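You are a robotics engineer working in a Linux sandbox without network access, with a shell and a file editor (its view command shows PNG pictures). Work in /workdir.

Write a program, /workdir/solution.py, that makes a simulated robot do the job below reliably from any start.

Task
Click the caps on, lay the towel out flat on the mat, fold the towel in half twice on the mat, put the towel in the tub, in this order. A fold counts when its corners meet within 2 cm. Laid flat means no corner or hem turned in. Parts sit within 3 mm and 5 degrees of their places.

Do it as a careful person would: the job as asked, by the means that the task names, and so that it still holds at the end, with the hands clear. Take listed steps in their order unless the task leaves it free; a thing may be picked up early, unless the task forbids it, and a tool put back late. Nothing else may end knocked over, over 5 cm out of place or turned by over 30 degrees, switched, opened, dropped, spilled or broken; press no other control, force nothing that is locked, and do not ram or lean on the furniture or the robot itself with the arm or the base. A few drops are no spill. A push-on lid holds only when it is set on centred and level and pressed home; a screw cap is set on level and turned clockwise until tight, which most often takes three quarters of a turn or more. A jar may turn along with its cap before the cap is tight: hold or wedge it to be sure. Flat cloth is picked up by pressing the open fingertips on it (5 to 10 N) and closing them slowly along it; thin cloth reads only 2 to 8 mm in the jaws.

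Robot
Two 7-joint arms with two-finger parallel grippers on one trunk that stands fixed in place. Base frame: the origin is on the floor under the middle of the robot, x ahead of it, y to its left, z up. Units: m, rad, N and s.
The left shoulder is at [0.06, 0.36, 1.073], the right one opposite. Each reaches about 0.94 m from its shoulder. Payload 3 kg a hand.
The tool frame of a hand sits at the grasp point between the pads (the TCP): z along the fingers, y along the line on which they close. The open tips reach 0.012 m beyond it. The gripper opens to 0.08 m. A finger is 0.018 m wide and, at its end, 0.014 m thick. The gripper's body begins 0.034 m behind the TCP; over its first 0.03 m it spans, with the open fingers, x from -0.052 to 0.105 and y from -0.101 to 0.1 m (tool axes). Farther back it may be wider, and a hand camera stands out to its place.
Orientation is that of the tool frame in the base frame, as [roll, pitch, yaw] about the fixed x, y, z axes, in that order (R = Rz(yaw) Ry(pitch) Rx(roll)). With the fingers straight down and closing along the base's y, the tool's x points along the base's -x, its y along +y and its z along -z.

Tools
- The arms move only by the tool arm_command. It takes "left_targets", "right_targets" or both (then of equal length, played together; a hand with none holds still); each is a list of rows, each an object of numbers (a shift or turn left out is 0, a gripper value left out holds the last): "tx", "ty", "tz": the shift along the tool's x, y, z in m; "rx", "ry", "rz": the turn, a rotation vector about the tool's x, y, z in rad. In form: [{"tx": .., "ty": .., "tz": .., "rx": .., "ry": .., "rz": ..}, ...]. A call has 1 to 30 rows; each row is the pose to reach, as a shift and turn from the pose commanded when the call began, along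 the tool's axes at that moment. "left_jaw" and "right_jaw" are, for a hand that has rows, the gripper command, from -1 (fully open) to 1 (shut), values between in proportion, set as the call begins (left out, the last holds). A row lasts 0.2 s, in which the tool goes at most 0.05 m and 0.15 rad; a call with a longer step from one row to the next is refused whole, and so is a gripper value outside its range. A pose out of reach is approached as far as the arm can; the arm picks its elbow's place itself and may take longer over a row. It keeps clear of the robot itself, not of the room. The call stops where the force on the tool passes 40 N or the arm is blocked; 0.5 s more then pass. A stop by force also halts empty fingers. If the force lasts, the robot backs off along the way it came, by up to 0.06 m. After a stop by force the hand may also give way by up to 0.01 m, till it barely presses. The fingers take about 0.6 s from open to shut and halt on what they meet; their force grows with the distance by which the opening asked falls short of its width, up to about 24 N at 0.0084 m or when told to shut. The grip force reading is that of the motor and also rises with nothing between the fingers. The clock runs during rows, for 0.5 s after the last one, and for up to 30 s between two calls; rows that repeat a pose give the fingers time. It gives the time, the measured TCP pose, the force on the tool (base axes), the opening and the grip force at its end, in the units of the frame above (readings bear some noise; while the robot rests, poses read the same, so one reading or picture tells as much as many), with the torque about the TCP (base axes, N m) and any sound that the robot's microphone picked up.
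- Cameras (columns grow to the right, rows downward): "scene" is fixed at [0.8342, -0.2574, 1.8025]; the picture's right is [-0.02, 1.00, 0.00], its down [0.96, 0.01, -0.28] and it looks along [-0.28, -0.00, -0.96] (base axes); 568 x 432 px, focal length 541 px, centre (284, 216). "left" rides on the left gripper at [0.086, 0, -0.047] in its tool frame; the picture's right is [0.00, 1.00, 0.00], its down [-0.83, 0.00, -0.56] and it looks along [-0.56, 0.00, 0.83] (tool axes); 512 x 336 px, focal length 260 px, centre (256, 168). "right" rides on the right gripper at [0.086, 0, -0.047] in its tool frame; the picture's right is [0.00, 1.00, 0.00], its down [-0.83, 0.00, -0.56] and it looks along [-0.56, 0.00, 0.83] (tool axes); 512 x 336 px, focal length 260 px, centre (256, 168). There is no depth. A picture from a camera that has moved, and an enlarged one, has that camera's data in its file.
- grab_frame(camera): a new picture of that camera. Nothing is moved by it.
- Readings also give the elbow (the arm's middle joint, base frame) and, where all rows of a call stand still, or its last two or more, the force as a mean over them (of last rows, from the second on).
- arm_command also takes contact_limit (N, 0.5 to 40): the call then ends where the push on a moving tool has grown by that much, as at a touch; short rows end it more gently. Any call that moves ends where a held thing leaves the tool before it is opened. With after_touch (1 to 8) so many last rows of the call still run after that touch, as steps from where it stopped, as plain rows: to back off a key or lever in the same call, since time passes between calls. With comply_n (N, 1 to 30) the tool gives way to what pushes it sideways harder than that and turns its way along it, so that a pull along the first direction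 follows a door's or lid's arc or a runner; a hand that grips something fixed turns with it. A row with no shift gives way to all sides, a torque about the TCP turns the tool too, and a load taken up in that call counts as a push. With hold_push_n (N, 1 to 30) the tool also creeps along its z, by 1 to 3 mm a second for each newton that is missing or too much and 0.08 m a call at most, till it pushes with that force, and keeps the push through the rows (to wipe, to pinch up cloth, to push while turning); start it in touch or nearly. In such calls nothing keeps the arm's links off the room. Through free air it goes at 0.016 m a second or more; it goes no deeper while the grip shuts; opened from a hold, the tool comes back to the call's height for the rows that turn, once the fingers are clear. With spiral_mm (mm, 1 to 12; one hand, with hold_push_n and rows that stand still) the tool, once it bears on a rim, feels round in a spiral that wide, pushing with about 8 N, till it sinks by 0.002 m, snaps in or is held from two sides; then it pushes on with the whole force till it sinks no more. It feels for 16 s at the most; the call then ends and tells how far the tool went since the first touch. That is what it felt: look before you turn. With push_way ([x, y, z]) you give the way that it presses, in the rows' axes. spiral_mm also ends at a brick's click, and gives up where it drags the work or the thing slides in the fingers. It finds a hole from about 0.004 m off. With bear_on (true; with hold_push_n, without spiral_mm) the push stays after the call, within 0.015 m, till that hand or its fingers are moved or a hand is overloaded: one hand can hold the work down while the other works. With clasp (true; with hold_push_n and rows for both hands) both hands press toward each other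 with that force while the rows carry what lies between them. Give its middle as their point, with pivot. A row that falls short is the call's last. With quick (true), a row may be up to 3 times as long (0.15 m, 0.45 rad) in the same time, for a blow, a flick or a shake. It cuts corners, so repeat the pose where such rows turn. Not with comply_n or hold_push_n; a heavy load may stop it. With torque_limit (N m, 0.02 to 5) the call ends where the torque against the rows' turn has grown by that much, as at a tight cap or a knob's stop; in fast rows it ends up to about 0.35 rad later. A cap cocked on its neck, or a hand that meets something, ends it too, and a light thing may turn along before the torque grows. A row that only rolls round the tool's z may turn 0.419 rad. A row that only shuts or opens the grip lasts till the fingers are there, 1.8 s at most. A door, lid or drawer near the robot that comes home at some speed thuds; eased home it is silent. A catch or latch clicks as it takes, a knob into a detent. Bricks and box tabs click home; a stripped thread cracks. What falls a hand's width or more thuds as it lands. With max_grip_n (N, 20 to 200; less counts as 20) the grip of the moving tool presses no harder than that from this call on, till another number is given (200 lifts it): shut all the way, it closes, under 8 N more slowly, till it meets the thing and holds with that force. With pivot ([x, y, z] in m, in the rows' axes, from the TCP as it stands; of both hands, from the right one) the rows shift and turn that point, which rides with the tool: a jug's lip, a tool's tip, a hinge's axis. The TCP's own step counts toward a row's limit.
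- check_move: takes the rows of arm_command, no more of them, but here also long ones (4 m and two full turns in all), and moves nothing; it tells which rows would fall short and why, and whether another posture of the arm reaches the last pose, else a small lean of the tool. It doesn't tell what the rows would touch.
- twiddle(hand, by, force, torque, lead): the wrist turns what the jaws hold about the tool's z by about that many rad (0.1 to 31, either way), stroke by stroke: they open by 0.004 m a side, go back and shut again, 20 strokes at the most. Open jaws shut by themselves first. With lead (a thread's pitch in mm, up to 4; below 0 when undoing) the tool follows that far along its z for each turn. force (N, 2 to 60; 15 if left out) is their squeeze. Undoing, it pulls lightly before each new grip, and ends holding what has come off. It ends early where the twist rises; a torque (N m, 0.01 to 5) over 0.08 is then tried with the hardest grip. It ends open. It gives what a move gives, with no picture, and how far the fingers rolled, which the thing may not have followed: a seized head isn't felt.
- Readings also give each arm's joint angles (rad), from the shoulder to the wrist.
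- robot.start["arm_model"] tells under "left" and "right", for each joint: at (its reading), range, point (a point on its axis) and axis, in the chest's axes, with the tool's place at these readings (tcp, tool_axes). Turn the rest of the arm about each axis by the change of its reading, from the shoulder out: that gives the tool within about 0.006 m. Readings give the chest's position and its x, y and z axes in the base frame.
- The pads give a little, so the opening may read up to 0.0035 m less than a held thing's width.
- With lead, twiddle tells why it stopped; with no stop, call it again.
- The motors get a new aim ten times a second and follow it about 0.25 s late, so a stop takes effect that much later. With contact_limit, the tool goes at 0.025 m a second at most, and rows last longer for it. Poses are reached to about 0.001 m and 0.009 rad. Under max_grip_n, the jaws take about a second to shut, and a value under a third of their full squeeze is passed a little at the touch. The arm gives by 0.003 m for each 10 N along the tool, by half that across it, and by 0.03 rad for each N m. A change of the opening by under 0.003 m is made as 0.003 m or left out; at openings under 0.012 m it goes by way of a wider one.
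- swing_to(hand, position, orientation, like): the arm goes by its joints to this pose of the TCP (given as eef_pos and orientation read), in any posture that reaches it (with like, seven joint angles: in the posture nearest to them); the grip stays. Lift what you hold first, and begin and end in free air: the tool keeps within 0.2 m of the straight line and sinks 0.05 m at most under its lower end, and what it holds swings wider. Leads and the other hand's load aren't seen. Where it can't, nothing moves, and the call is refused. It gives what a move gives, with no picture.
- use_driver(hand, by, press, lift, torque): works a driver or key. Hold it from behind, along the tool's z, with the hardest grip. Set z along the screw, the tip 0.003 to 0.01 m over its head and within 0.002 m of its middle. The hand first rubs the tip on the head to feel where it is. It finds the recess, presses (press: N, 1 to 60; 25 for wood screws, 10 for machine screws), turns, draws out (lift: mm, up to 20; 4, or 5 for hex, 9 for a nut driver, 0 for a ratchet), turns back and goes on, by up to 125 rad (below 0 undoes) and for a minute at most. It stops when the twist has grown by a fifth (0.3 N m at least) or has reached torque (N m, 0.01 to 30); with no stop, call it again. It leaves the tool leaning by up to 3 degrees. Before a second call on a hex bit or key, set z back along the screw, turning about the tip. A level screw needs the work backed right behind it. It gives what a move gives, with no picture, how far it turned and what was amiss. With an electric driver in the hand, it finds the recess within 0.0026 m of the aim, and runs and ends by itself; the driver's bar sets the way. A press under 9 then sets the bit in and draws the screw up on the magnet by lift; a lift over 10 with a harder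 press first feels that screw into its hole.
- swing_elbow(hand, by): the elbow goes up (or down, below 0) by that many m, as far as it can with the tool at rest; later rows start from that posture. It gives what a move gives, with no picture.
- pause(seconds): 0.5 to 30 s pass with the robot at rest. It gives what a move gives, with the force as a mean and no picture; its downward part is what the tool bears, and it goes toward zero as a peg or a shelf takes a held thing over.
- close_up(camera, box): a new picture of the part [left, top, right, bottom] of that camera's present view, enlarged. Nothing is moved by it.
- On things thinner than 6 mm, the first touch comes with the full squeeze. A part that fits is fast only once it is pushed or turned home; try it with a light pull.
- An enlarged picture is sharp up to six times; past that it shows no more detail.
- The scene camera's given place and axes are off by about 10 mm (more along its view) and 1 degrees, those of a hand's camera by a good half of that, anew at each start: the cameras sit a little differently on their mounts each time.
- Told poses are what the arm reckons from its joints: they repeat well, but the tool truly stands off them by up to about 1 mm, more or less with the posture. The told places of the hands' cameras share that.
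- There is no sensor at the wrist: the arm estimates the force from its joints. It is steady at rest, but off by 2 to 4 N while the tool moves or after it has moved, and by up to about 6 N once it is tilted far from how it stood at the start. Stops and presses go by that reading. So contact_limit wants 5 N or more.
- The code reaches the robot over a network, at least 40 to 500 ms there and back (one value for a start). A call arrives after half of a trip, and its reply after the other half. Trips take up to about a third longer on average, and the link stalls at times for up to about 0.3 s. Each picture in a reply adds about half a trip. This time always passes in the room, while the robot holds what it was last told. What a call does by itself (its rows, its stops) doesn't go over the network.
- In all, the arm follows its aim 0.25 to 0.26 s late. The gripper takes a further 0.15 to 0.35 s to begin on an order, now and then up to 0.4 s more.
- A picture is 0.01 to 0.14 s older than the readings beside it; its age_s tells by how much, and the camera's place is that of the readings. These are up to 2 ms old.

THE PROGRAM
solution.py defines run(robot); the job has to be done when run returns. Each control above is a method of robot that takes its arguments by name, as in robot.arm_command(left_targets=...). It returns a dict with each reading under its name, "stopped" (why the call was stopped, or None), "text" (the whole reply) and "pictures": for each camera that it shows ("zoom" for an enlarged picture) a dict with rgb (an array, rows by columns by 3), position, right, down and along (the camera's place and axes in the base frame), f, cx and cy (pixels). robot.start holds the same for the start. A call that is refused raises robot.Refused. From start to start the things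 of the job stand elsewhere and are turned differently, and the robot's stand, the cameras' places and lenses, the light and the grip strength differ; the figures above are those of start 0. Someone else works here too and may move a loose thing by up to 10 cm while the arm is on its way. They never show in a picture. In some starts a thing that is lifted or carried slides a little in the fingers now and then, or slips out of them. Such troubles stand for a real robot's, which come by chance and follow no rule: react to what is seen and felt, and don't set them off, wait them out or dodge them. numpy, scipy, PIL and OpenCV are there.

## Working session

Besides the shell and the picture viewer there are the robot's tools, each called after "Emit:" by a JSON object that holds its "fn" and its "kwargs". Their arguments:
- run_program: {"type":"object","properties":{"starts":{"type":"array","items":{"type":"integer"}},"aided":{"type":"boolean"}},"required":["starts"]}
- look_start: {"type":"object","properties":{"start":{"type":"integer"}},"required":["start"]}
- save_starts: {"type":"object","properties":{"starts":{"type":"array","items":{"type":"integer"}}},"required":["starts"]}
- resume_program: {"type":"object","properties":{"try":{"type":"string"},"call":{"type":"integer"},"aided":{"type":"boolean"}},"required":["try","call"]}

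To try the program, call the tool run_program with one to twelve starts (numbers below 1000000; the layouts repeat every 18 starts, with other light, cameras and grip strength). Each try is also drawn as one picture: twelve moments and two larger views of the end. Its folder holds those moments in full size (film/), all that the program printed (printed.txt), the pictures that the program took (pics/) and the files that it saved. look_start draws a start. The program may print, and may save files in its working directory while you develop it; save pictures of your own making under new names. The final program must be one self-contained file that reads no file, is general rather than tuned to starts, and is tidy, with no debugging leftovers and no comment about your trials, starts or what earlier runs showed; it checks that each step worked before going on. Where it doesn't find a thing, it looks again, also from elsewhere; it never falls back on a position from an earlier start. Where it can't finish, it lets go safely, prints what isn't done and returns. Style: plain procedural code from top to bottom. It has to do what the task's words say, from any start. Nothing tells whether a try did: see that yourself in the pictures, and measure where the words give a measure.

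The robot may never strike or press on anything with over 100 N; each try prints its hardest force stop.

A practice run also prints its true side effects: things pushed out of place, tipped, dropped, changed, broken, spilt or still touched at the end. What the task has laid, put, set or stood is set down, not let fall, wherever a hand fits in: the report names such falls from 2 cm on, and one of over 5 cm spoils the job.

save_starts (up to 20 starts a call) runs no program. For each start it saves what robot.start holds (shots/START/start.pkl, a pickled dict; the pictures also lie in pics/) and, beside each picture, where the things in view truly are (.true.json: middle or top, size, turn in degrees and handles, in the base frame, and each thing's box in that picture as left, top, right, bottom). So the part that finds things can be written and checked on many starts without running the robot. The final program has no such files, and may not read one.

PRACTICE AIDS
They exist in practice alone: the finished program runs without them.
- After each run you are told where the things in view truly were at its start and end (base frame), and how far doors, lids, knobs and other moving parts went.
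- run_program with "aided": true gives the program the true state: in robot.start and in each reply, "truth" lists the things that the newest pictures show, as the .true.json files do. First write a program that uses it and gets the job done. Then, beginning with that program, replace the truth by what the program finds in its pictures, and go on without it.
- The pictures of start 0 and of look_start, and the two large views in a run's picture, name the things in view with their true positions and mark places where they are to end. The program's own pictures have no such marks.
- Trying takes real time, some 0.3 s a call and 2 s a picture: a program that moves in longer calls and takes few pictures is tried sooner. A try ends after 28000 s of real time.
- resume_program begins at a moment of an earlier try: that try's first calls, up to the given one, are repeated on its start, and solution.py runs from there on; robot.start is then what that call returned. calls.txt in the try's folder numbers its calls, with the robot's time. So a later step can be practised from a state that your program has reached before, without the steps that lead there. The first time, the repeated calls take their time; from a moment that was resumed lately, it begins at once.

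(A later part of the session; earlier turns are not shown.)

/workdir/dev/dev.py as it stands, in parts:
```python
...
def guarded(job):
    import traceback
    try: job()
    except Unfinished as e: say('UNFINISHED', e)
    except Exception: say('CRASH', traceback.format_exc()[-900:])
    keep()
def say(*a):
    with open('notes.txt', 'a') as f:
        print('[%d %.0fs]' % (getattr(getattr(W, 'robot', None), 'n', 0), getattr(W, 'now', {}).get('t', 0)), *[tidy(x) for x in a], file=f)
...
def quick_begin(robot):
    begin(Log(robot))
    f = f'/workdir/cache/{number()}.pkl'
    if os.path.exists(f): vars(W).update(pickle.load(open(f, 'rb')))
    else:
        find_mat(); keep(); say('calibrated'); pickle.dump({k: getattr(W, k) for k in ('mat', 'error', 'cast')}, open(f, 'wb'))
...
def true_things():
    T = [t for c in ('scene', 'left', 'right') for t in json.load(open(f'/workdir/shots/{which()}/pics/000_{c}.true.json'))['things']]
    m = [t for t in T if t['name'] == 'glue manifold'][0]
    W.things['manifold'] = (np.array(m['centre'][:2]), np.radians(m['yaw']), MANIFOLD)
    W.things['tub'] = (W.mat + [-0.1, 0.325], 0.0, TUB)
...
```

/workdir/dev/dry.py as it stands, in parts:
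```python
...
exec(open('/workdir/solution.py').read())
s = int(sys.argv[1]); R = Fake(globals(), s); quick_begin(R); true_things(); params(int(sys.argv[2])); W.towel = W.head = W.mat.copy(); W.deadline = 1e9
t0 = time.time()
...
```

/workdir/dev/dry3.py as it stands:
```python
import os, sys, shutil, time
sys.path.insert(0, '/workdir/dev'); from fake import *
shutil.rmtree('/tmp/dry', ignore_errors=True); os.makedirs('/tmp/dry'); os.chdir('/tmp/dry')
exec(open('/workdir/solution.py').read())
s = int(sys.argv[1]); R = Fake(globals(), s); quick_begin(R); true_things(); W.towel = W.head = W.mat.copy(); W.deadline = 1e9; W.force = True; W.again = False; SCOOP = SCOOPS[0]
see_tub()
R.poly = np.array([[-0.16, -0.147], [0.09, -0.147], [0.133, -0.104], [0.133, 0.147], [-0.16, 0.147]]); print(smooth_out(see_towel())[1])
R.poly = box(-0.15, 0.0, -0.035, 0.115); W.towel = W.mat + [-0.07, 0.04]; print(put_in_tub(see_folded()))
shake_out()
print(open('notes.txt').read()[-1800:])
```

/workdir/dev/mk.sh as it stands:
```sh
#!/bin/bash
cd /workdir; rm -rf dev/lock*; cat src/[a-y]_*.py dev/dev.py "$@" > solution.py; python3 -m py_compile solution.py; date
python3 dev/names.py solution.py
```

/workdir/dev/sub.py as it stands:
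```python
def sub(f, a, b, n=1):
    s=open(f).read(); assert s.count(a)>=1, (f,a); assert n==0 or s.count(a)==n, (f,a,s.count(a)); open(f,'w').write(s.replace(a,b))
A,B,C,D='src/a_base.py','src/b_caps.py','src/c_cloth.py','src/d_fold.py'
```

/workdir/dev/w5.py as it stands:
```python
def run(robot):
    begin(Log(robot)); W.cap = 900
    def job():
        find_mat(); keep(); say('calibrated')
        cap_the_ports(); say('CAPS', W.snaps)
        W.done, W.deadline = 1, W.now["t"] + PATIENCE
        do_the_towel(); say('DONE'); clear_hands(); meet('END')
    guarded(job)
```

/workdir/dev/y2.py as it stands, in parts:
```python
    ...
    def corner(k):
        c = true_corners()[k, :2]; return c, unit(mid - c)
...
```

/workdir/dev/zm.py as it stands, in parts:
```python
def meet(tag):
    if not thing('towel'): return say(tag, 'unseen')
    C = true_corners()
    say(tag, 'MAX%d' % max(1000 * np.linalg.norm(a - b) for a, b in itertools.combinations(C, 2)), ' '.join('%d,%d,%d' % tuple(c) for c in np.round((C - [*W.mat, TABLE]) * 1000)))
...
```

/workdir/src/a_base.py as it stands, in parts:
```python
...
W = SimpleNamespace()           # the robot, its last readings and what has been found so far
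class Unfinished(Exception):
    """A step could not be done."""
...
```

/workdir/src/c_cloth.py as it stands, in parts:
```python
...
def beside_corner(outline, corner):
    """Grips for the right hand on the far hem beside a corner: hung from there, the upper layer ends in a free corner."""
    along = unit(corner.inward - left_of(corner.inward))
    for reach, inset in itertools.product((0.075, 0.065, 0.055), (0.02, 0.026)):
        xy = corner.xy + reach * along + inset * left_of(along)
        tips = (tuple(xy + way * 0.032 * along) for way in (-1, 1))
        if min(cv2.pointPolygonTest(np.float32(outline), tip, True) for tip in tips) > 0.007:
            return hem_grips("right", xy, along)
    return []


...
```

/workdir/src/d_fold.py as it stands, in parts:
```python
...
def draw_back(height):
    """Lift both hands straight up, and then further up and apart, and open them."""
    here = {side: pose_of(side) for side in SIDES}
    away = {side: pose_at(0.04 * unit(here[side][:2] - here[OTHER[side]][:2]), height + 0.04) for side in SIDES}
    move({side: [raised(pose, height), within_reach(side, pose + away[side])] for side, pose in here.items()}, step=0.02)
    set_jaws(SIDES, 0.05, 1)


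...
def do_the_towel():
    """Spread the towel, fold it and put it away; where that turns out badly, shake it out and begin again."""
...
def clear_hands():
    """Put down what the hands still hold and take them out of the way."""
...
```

```bash
cd /workdir && cat > /tmp/e.py <<'EOF'
exec(open('dev/sub.py').read())
sub(C,'"""Grips for the right hand on the far hem beside a corner: hung from there, the upper layer ends in a free corner."""','"""Grips for the right hand on the far hem beside a corner: hung from there, the upper layer ends in a corner."""')
sub(D,'''for side, pose in here.items()}, step=0.02)''','''for side, pose in here.items()},
         step=0.02)''')
EOF
python3 /tmp/e.py; cat dev/w4.py; echo ----; cat dev/w6.py; echo ----; cat dev/w7.py; echo ---; cat dev/dev.py; cat dev/t50.py; cat dev/brief.py
```

```text
def job():
    do_the_towel(); say('DONE'); clear_hands(); meet('END')
def shake_out():
    raise Unfinished('no second round')
def run(robot):
    global TUB_WAY
    quick_begin(robot); true_things(); W.deadline = 1e9; W.cap = 540
    if which() in (1, 5, 6, 11, 7):
        TUB_WAY = ((-0.045,0.19),(-0.045,0.148),(-0.085,0.144),(-0.03,0.128),(0.005,0.10),(0.04,0.055),(0.06,0.022),(0.064,0.012)); say('path C')
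    guarded(job)
----
PATHS = {
 'A': ((-0.06,0.19),(-0.06,0.16),(-0.085,0.15),(-0.085,0.14),(-0.03,0.105),(0.01,0.06),(0.04,0.02),(0.058,0.012)),
 'B': ((-0.135,0.19),(-0.135,0.16),(-0.125,0.15),(-0.07,0.135),(-0.03,0.11),(0.0,0.07),(0.025,0.035),(0.06,0.012)),
 'C': ((-0.135,0.19),(-0.135,0.16),(-0.125,0.15),(-0.075,0.12),(-0.035,0.08),(0.0,0.04),(0.03,0.02),(0.06,0.012)),
 'D': ((-0.135,0.19),(-0.135,0.175),(-0.125,0.168),(-0.06,0.155),(-0.02,0.12),(0.01,0.07),(0.035,0.03),(0.06,0.012)),
 'E': ((-0.06,0.19),(-0.06,0.16),(-0.092,0.15),(-0.092,0.132),(-0.045,0.10),(0.0,0.06),(0.04,0.02),(0.064,0.012)),
}
_lay, _ways = lay_doubled, tub_ways
def tub_ways(near, far):
    W.ends = near, far
    return _ways(near, far)
def lay_doubled(ways, hung=4, gap=0.03):
    global TUB_WAY
    if hung == 4: return _lay(ways, hung, gap)
    order = list('ABCDE'); k = W.order % 5; order = order[k:] + order[:k]
    for i, name in enumerate(order + ['B']):
        TUB_WAY = PATHS[name]; ways = _ways(*W.ends)
        if i == 0: ok = carry({s: w[1:6] for s, w in ways.items()}, step=0.025, rest=2)
        else: ok = carry({s: np.vstack([w[-1] + [0, -0.04, 0.1, 0, 0, 0], w[-1] + [0, -0.07, 0.185, 0, 0, 0], w[3:6]]) for s, w in ways.items()}, step=0.025, rest=2)
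        if not ok: return False
        meet('hung' + name)
        if not carry({s: w[6:] for s, w in ways.items()}, step=0.02): return False
        meet('laid' + name)
    set_jaws(SIDES, gap, max_grip_n=200)
    return True
def spoil(ends, kind, size, side, far):
    corner = ends[side][far]; inward = unit(np.mean([*ends.values()], (0, 1)) - corner)
    park(OTHER[side])
    if kind == 'under':
        grip = hem_grips(side, corner + size * inward, inward)[0]
        if not pinch(side, grip): return say('no spoil')
        p = grip.pose
        move({side: [raised(p, size + 0.005), p + pose_at(0.01 * inward, size - 0.005), p + pose_at(-0.005 * inward, 0.005)]}, step=0.008)
        let_go(side)
    else:
        grip = grips_at(side, SimpleNamespace(xy=corner, inward=inward, angle=1.57, square=1.0))[0]
        if not pinch(side, grip): return say('no spoil')
        p = grip.pose
        move({side: [p + pose_at(0.7 * size * inward, size), p + pose_at(2 * size * inward, 0.006)]}, step=0.008)
        let_go(side)
    slide(corner + (size + 0.008) * inward, -0.003 * inward)
    own('spoilt')
SPOIL = {0: ('under', 0.03, 'left', 0), 1: ('under', 0.04, 'right', 1), 5: ('top', 0.022, 'left', 1), 11: ('under', 0.024, 'right', 1),
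         14: ('under', 0.03, 'left', 1), 8: ('under', 0.024, 'left', 0)}
def job():
    see_tub(); W.towel = W.head = W.mat + [0.12, 0.33]
    ends = spread_towel(None)
    if which() in SPOIL:
        spoil(ends, *SPOIL[which()]); ends = spread_towel('hem')
    say('DONE' if fold_and_stow(ends) else 'FAILED'); clear_hands(); meet('END')
def run(robot):
    quick_begin(robot); true_things(); W.deadline = 1e9; W.cap = 680
    W.order = [0, 1, 5, 11, 14, 8, 2, 4, 6, 17, 9, 15].index(which())
    W.beyonds = (0.012, -0.004) if W.order % 2 else (-0.004, 0.012)
    guarded(job)
----
SCOOPS = [(0.021, 0.78, (0.032, 0.023, 0.014)), (0.022, 0.6, (0.036, 0.025, 0.014))]
STARTS = [0, 5, 11, 2, 10, 12, 13, 17, 39, 43, 51, 14]
_lay, _ways, _lies = lay_doubled, tub_ways, lies_in_tub
def tub_ways(near, far):
    W.ends = near, far
    return _ways(near, far)
def lay_doubled(ways, hung=4, gap=0.03):
    if hung == 4 or not W.force: return _lay(ways, hung, gap)
    W.force = False
    if not carry({s: w[1:6] for s, w in ways.items()}, step=0.025, rest=2): return False
    meet('hung')
    if not carry({s: w[6:] for s, w in ways.items()}, step=0.02): return False
    meet('TRIAL')
    near, far = W.ends; span = np.linalg.norm(near - far); last = (near + far) / 2; first = last - [0, 0.2]
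    back = abreast([(first, TOUCH + 0.19, span, np.pi)] + [(xy, z, span, np.pi) for xy, z, _ in laying(first, last, 0.133)])
    if not carry({s: np.vstack([w[-1] + [0, -0.04, 0.1, 0, 0, 0], w[-1] + [0, -0.07, 0.2, 0, 0, 0], w[3], back[s]]) for s, w in ways.items()}, step=0.025): return False
    set_jaws(SIDES, 0.03, max_grip_n=200); draw_back(0.04); meet('back'); say('FORCED')
    return False
def lies_in_tub():
    ok = _lies()
    if W.again: W.again = False; say('FORCED'); return False
    return ok
def job():
    do_the_towel(); say('DONE'); clear_hands(); meet('END')
def run(robot):
    global SCOOP
    quick_begin(robot); true_things(); W.deadline = 1e9; W.cap = 1000
    k = STARTS.index(number()); SCOOP = SCOOPS[k % 2]; W.force = k < 8; W.again = k == 11; say('scoop', k % 2)
    guarded(job)
---

# ---------------------------------------------------------------- development only
import time, json, pickle, os
np.set_printoptions(precision=4, suppress=True, linewidth=200)
class Log:
    def __init__(self, robot):
        self.r = robot; self.start = robot.start; self.Refused = robot.Refused; self.n = 0
        self.put('start', {}, robot.start)
    def put(self, name, kw, r):
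        with open('log.jsonl', 'a') as f:
            f.write(json.dumps({'n': self.n, 'call': name, 'kw': kw, 'r': {k: v for k, v in r.items() if k not in ('pictures', 'text')}}, default=lambda o: np.asarray(o).tolist()) + '\n')
        if name == 'swing_to' and abs(np.array(r[kw['hand'] + '_joint angles']) - kw['like']).max() > 0.1: say('POSTURE', np.round(kw['like'], 2), np.round(r[kw['hand'] + '_joint angles'], 2))
        odd = [f'{k}: {v}' for k, v in r.items() if 'reach' in k or 'short' in k]
        if name != 'check_move' and ((r.get('stopped') and 'contact_limit' not in kw) or odd): say('ODD', (r.get('stopped') or '')[11:75], str(odd)[:90] if odd else '')
    def __getattr__(self, name):
        def f(**kw):
            r = getattr(self.r, name)(**kw); self.n += 1; self.put(name, kw, r)
            if r.get('t', 0) > getattr(W, 'cap', 1e9): raise Unfinished('cap')
            return r
        return f
def tidy(x):
    if isinstance(x, SimpleNamespace): return '<' + ' '.join(f'{k}={tidy(v)}' for k, v in vars(x).items()) + '>'
    if isinstance(x, (tuple, list)): return '(' + ','.join(str(tidy(v)) for v in x) + ')'
    if isinstance(x, (bool, np.bool_)): return 'TF'[not x]
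    if isinstance(x, (float, np.floating)): return '%.4g' % x
    if isinstance(x, np.ndarray): return np.round(x, 3)
    return x
def guarded(job):
    import traceback
    try: job()
    except Unfinished as e: say('UNFINISHED', e)
    except Exception: say('CRASH', traceback.format_exc()[-900:])
    keep()
def say(*a):
    with open('notes.txt', 'a') as f:
        print('[%d %.0fs]' % (getattr(getattr(W, 'robot', None), 'n', 0), getattr(W, 'now', {}).get('t', 0)), *[tidy(x) for x in a], file=f)
def thing(name):
    return [t for t in W.now.get('truth', []) if t['name'] == name]
def show(tag, side):
    say(tag, side[0], 'z%.1f' % ((pose_of(side)[2] - 0.752) * 1000), 'F%.1f' % W.now[side + '_contact_force'][2], 'gap%.1f' % (1000 * opening(side)), 'STOP' if W.now.get('stopped') else '')
def own(tag=''):
    t = thing('towel')
    say('true', tag, ' '.join('(%d,%d,%d)' % tuple(c) for c in np.round((np.array(t[0]['own_corners']) - [*W.mat, TABLE]) * 1000)) + ' open %s' % t[0]['lies_open'] if t else None)
def start_key(st): return '%.1f %.3f %.3f %.3f' % (st['pictures']['scene']['f'], *st['pictures']['scene']['position'])
def number():
    return json.load(open('/workdir/cache/keys.json'))[start_key(W.robot.start)]
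def which(): return number() % 18
def keep():
    pickle.dump({k: v for k, v in vars(W).items() if k not in ('robot', 'now', 'view')}, open('state.pkl', 'wb'))
def quick_begin(robot):
    begin(Log(robot))
    f = f'/workdir/cache/{number()}.pkl'
    if os.path.exists(f): vars(W).update(pickle.load(open(f, 'rb')))
    else:
        find_mat(); keep(); say('calibrated'); pickle.dump({k: getattr(W, k) for k in ('mat', 'error', 'cast')}, open(f, 'wb'))
def last():
    return {k: v for k, v in W.last.items() if k != 'pictures'}
NPIC = [0]
def snap(tag, view, outline=None, marks=()):
    "top view with marks; x runs up, y runs left as the robot sees it"
    im = from_above(view, view.rgb, W.mat + [-0.3, -0.3], (0.56, 0.86), MAT_TOP + 0.002, CELL).copy()
    px = lambda p: tuple(int(v) for v in ((np.asarray(p)[:2] - W.mat + 0.3) / CELL)[::-1])
    if outline is not None:
        for p in outline[::4]: cv2.circle(im, px(p), 0, (255, 255, 255), -1)
    for p in marks: cv2.circle(im, px(p), 4, (255, 255, 0), 1)
    im = im[::-1, ::-1].copy()
    t = thing('towel')
    for k, c in enumerate(t[0]['own_corners'] if t else []):
        q = np.array(px(c)); q = (im.shape[1] - 1 - int(q[0]), im.shape[0] - 1 - int(q[1]))
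        cv2.circle(im, q, 2, (0, 255, 255), -1); cv2.putText(im, '%d:%d' % (k, round((c[2] - MAT_TOP) * 1000)), (q[0] + 4, q[1] - 4), 0, 0.45, (0, 255, 255), 1)
    NPIC[0] += 1
    cv2.imwrite('s%02d_%s.jpg' % (NPIC[0], tag), im[..., ::-1])
def brief(corners):
    return ' '.join('(%d,%d:%d)' % (*((c.xy - W.mat) * 1000), c.square * 100) for c in corners)
def resume_begin(robot, run):
    s = int(run.split('start')[1])
    log = Log(robot); now = dict(robot.start)
    first = json.loads(open(f'/workdir/runs/{run}/log.jsonl').readline())['r']
    log.start = pickle.load(open(f'/workdir/shots/{s}/start.pkl', 'rb'))
    begin(log); W.now.update({k: v for k, v in now.items()})
    vars(W).update(pickle.load(open(f'/workdir/runs/{run}/state.pkl', 'rb')))
def peek(tag, side, xy, half=0.05, z=0.745):
    "enlarged picture round a point"
    v = close_look(side, [[xy[0] + a, xy[1] + b, z] for a in (-half, half) for b in (-half, half)], 2)
    NPIC[0] += 1
    cv2.imwrite('s%02d_%s.jpg' % (NPIC[0], tag), v.rgb[..., ::-1])
    return v
def true_corners():
    return np.array(thing('towel')[0]['own_corners'])
def variant():
    for k in range(20):
        try: os.mkdir(f'/workdir/dev/lock{k}'); return k
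        except FileExistsError: pass
def replay(run, numbers):
    L = [json.loads(l) for l in open(f'/workdir/runs/{run}/log.jsonl')]
    for n in numbers:
        if L[n]['call'] not in ('grab_frame', 'close_up'): call(L[n]['call'], **L[n]['kw'])
def true_things():
    T = [t for c in ('scene', 'left', 'right') for t in json.load(open(f'/workdir/shots/{which()}/pics/000_{c}.true.json'))['things']]
    m = [t for t in T if t['name'] == 'glue manifold'][0]
    W.things['manifold'] = (np.array(m['centre'][:2]), np.radians(m['yaw']), MANIFOLD)
    W.things['tub'] = (W.mat + [-0.1, 0.325], 0.0, TUB)
def tcorner(k):
    C = true_corners()[:, :2]
    return C[k], unit(C[k - 2] - C[k])
def tstate(tag, k):
    if not thing('towel'): return say(tag, 'unseen')
    C = true_corners()
    say(tag, 'k%d' % k, 'sides %d %d diag %d z %d' % tuple(1000 * v for v in (*(np.linalg.norm(C[k, :2] - C[(k + j) % 4, :2]) for j in (1, 3, 2)), C[k, 2] - MAT_TOP)), ((C[k, :2] - W.mat) * 1000).round())
import glob, re, numpy as np, itertools
np.set_printoptions(precision=1, suppress=True, linewidth=200)
def corners(s): return np.array([[int(v) for v in c.split(',')] for c in re.findall(r'-?\d+,-?\d+,-?\d+', s)], float)
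def span(C, k=3): return max(np.linalg.norm((a - b)[:k]) for a, b in itertools.combinations(C, 2))
R = []
for d in [f[:-10] for f in sorted(glob.glob('runs/08[5-9]_*/notes.txt') + glob.glob('runs/09*_*/notes.txt'))]:
    cur = None; rnd = 0
    for l in open(d + '/notes.txt'):
        l = l.split('] ', 1)[-1]
        if l.startswith('true FLAT') and 'None' not in l:
            C = corners(l); m = C.mean(0); key = [(c[0] > m[0], c[1] > m[1]) for c in C]
            try: order = [key.index(k) for k in ((True, False), (False, False), (False, True), (True, True))]
            except ValueError: cur = None; continue
            cur = dict(run=d[5:], order=order, flat=C[order], b=[], rnd=rnd); R.append(cur)
        elif cur is None: continue
        elif l.startswith('FAILED'): rnd += 1
        elif l.startswith('PACKET'): cur['size'] = [float(v) for v in l.split()[1:]]
        elif l.startswith('hems ') and 'MAX' not in l and 'unseen' not in l: cur['b'].append(round(1000 * float(l.split()[2])))
        elif re.match(r'(FOLD1|FOLD2|TUB|TRIAL|scooped|laidB) MAX', l): cur.setdefault(l.split()[0], corners(l)[cur['order']])
import pickle; pickle.dump(R, open('/tmp/R.pkl', 'wb'))
F = [r for r in R if 'FOLD2' in r]
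for r in sorted(F, key=lambda r: r['size'][1]):
    C = r['FOLD2']; print(r['run'].ljust(12), r['rnd'], '%.1f %.1f %.3f' % (r['size'][0] * 1000, r['size'][1] * 1000, r['size'][2]), '3D %d 2D %d' % (span(C), span(C, 2)), 'flatz', r['flat'][:, 2].astype(int), 'x', (C[:, 0] - C[:, 0].mean()).round().astype(int), 'y', (C[:, 1] - C[:, 1].mean()).round().astype(int), 'z', C[:, 2].astype(int), r['b'])
G = np.array([r['FOLD2'] - r['FOLD2'].mean(0) for r in F if span(r['FOLD2']) < 35])
print(len(G), 'median\n', np.median(G, 0), '\nsd\n', G.std(0))
for sh in range(-2, 7):
    s = np.array([span(g + np.outer([1, 1, -1, -1], [0, sh, 0])) for g in G]); print(sh, 'median %.1f  <=20: %.2f <=18: %.2f' % (np.median(s), np.mean(s <= 20), np.mean(s <= 18)))
import sys, re
for run in sys.argv[1:]:
    out = []
    for l in open(run + '/notes.txt'):
        n, rest = re.match(r'\[(\d+) \d+s\] (.*)', l).groups() if l.startswith('[') else ('', l.strip())
        w = rest.split()
        if not w: continue
        if w[0] == 'did': out.append(f'{w[1]}@{n}')
        elif w[0] == 'unroll': out.append('U%d' % (1000 * float(w[1])))
        elif w[0] == 'SEEN' and float(w[1]) > 0.6: out.append('c%s/t%d' % (w[1].lstrip('0')[:4], max(map(float, re.findall(r'\[([^\]]*)\]', rest)[1].split()))))
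        elif w[0] == 'true' and w[1] == 'FLAT': out.append(f'FLAT@{n}z' + ','.join(re.findall(r',(-?\d+)\)', rest)))
        elif w[0] == 'offset': out.append('o' + w[2])
        elif w[0] == 'hems' and w[1][0] != 'M': out.append('b%d' % (1000 * float(w[2])))
        elif w[0] in ('ridge',): out.append('%s%s' % (w[2], w[5][3:]))
        elif w[0] in ('scooped', 'again') and w[1] in 'lr': out.append('%s%s%s' % (w[0][0].upper(), w[1], w[4][3:]))
        elif w[0] in ('STRIP', 'PACKET') or (w[0] == 'TUB' and w[1][0] != 'M'): out.append('%s(%d,%d,%.2f)' % (w[0][0], 1000 * float(w[1]), 1000 * float(w[2]), float(w[3])))
        elif w[0] in ('FOLD2', 'TUB', 'REGRIP'): out.append(w[0] + w[1][3:])
        elif w[0] in ('FAILED', 'DONE', 'CRASH', 'CARRY', 'REFUSED'): out.append(w[0] + '@' + n)
        elif w[0] == 'NO' and w[1] == 'STROKE': out.append('NOSTROKE')
        elif w[0] == 'UNFINISHED' and w[1] == 'cap': out.append('cap')
    print(run[5:], ' '.join(out))
```

```bash
cd /workdir && cat > dev/w4.py <<'EOF'
def job():
    do_the_towel(); say('DONE'); clear_hands(); meet('END')
def shake_out():
    raise Unfinished('no second round')
def run(robot):
    quick_begin(robot); true_things(); W.deadline = 1e9; W.cap = 500
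    guarded(job)
EOF
sed -i 's/; W.force = True; W.again = False; SCOOP = SCOOPS\[0\]//' dev/dry3.py
bash dev/mk.sh dev/zm.py dev/w5.py && time python3 dev/dry3.py 5; sed -i 's/; params(int(sys.argv\[2\]))//; /turn_out/d' dev/dry.py; timeout 200 python3 dev/dry.py 5 2>&1 | tail -30 | cut -c1-200;  bash dev/mk.sh dev/zm.py dev/w4.py
```

```text
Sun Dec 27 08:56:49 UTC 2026
undefined: set()
False
True
[2 3s] tub [-0.1    0.326] -0.0008614 ()
[8 12s] SEEN 0.996 [292. 292. 290. 290.] [ 0.  0.  0. 29.] bow 20.0 off 159
[8 12s] unroll 0.02886
[8 12s] true before None
[13 22s] stroke r y2.4 l0.0 g0 s69 F[0. 0. 0.]
[21 32s] true unrolled None
[26 40s] stroke r y-0.3 l0.0 g0 s33 F[0. 0. 0.]
[37 54s] true mended None
[37 54s] SEEN 0.996 [292. 291. 290. 291.] [ 0.  0.  0. 30.] bow 20.9 off 159
[37 54s] unroll 0.02973
[37 54s] true before None
[42 64s] stroke r y2.4 l0.0 g0 s71 F[0. 0. 0.]
[53 79s] true unrolled None
[58 87s] stroke r y1.8 l0.6 g0 s35 F[0. 0. 0.]
[69 101s] true mended None
[69 101s] SEEN 0.996 [292. 291. 290. 291.] [ 0.  0.  0. 30.] bow 20.9 off 159
[69 101s] unroll 0.02973
[69 101s] true before None
[74 111s] stroke r y2.4 l0.0 g0 s71 F[0. 0. 0.]
[85 125s] true unrolled None
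[90 134s] stroke r y1.8 l0.6 g0 s35 F[0. 0. 0.]
[101 148s] true mended None
[101 148s] SEEN 0.996 [292. 291. 290. 291.] [ 0.  0.  0. 30.] bow 20.9 off 159
[111 161s] tub [-0.1    0.326] -0.0008614 ()
[111 161s] NO ROOM -0.01649
[123 179s] scooped l z5.5 F0.0 gap3.5 
[123 179s] scooped r z5.5 F0.0 gap3.5 
[123 179s] scooped unseen
[124 182s] hung unseen
[125 185s] laid unseen
[146 216s] pinch R [0. 1.] 0 lean0.0 l z2.0 F0.0 gap3.5 

[256 387s] tail 0.4293 9.726e-06 0.4888 1
[256 387s] pair (1,10) ((-1.571,-0.005406),0,<x=(0.165,-0.155) y=0 lean=0 turned=T back=1 length=0.265 slack=0.01>)
[264 398s] pinch X [ 0. -0.] 0 lean0.0 r z2.0 F0.0 gap3.5 
[267 404s] hang 0.298
 21.864614963531494
False
2
.  0.  0. 29.] bow 20.0 off 159
[285 435s] unroll 0.02886
[285 435s] true before None
[290 445s] stroke r y2.4 l0.0 g0 s69 F[0. 0. 0.]
[298 455s] true unrolled None
[303 463s] stroke r y-0.3 l0.0 g0 s33 F[0. 0. 0.]
[314 477s] true mended None
[314 477s] SEEN 0.996 [292. 291. 290. 291.] [ 0.  0.  0. 30.] bow 20.9 off 159
[314 477s] unroll 0.02973
[314 477s] true before None
[319 487s] stroke r y2.4 l0.0 g0 s71 F[0. 0. 0.]
[330 502s] true unrolled None
[335 510s] stroke r y1.8 l0.6 g0 s35 F[0. 0. 0.]
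[346 524s] true mended None
[346 524s] SEEN 0.996 [292. 291. 290. 291.] [ 0.  0.  0. 30.] bow 20.9 off 159
[346 524s] unroll 0.02973
[346 524s] true before None
[351 534s] stroke r y2.4 l0.0 g0 s71 F[0. 0. 0.]
[362 549s] true unrolled None
[367 557s] stroke r y1.8 l0.6 g0 s35 F[0. 0. 0.]
[378 571s] true mended None
[378 571s] SEEN 0.996 [292. 291. 290. 291.] [ 0.  0.  0. 30.] bow 20.9 off 159

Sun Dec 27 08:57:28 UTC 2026
undefined: set()
real	0m11.155s
user	0m10.541s
sys	0m0.714s
```

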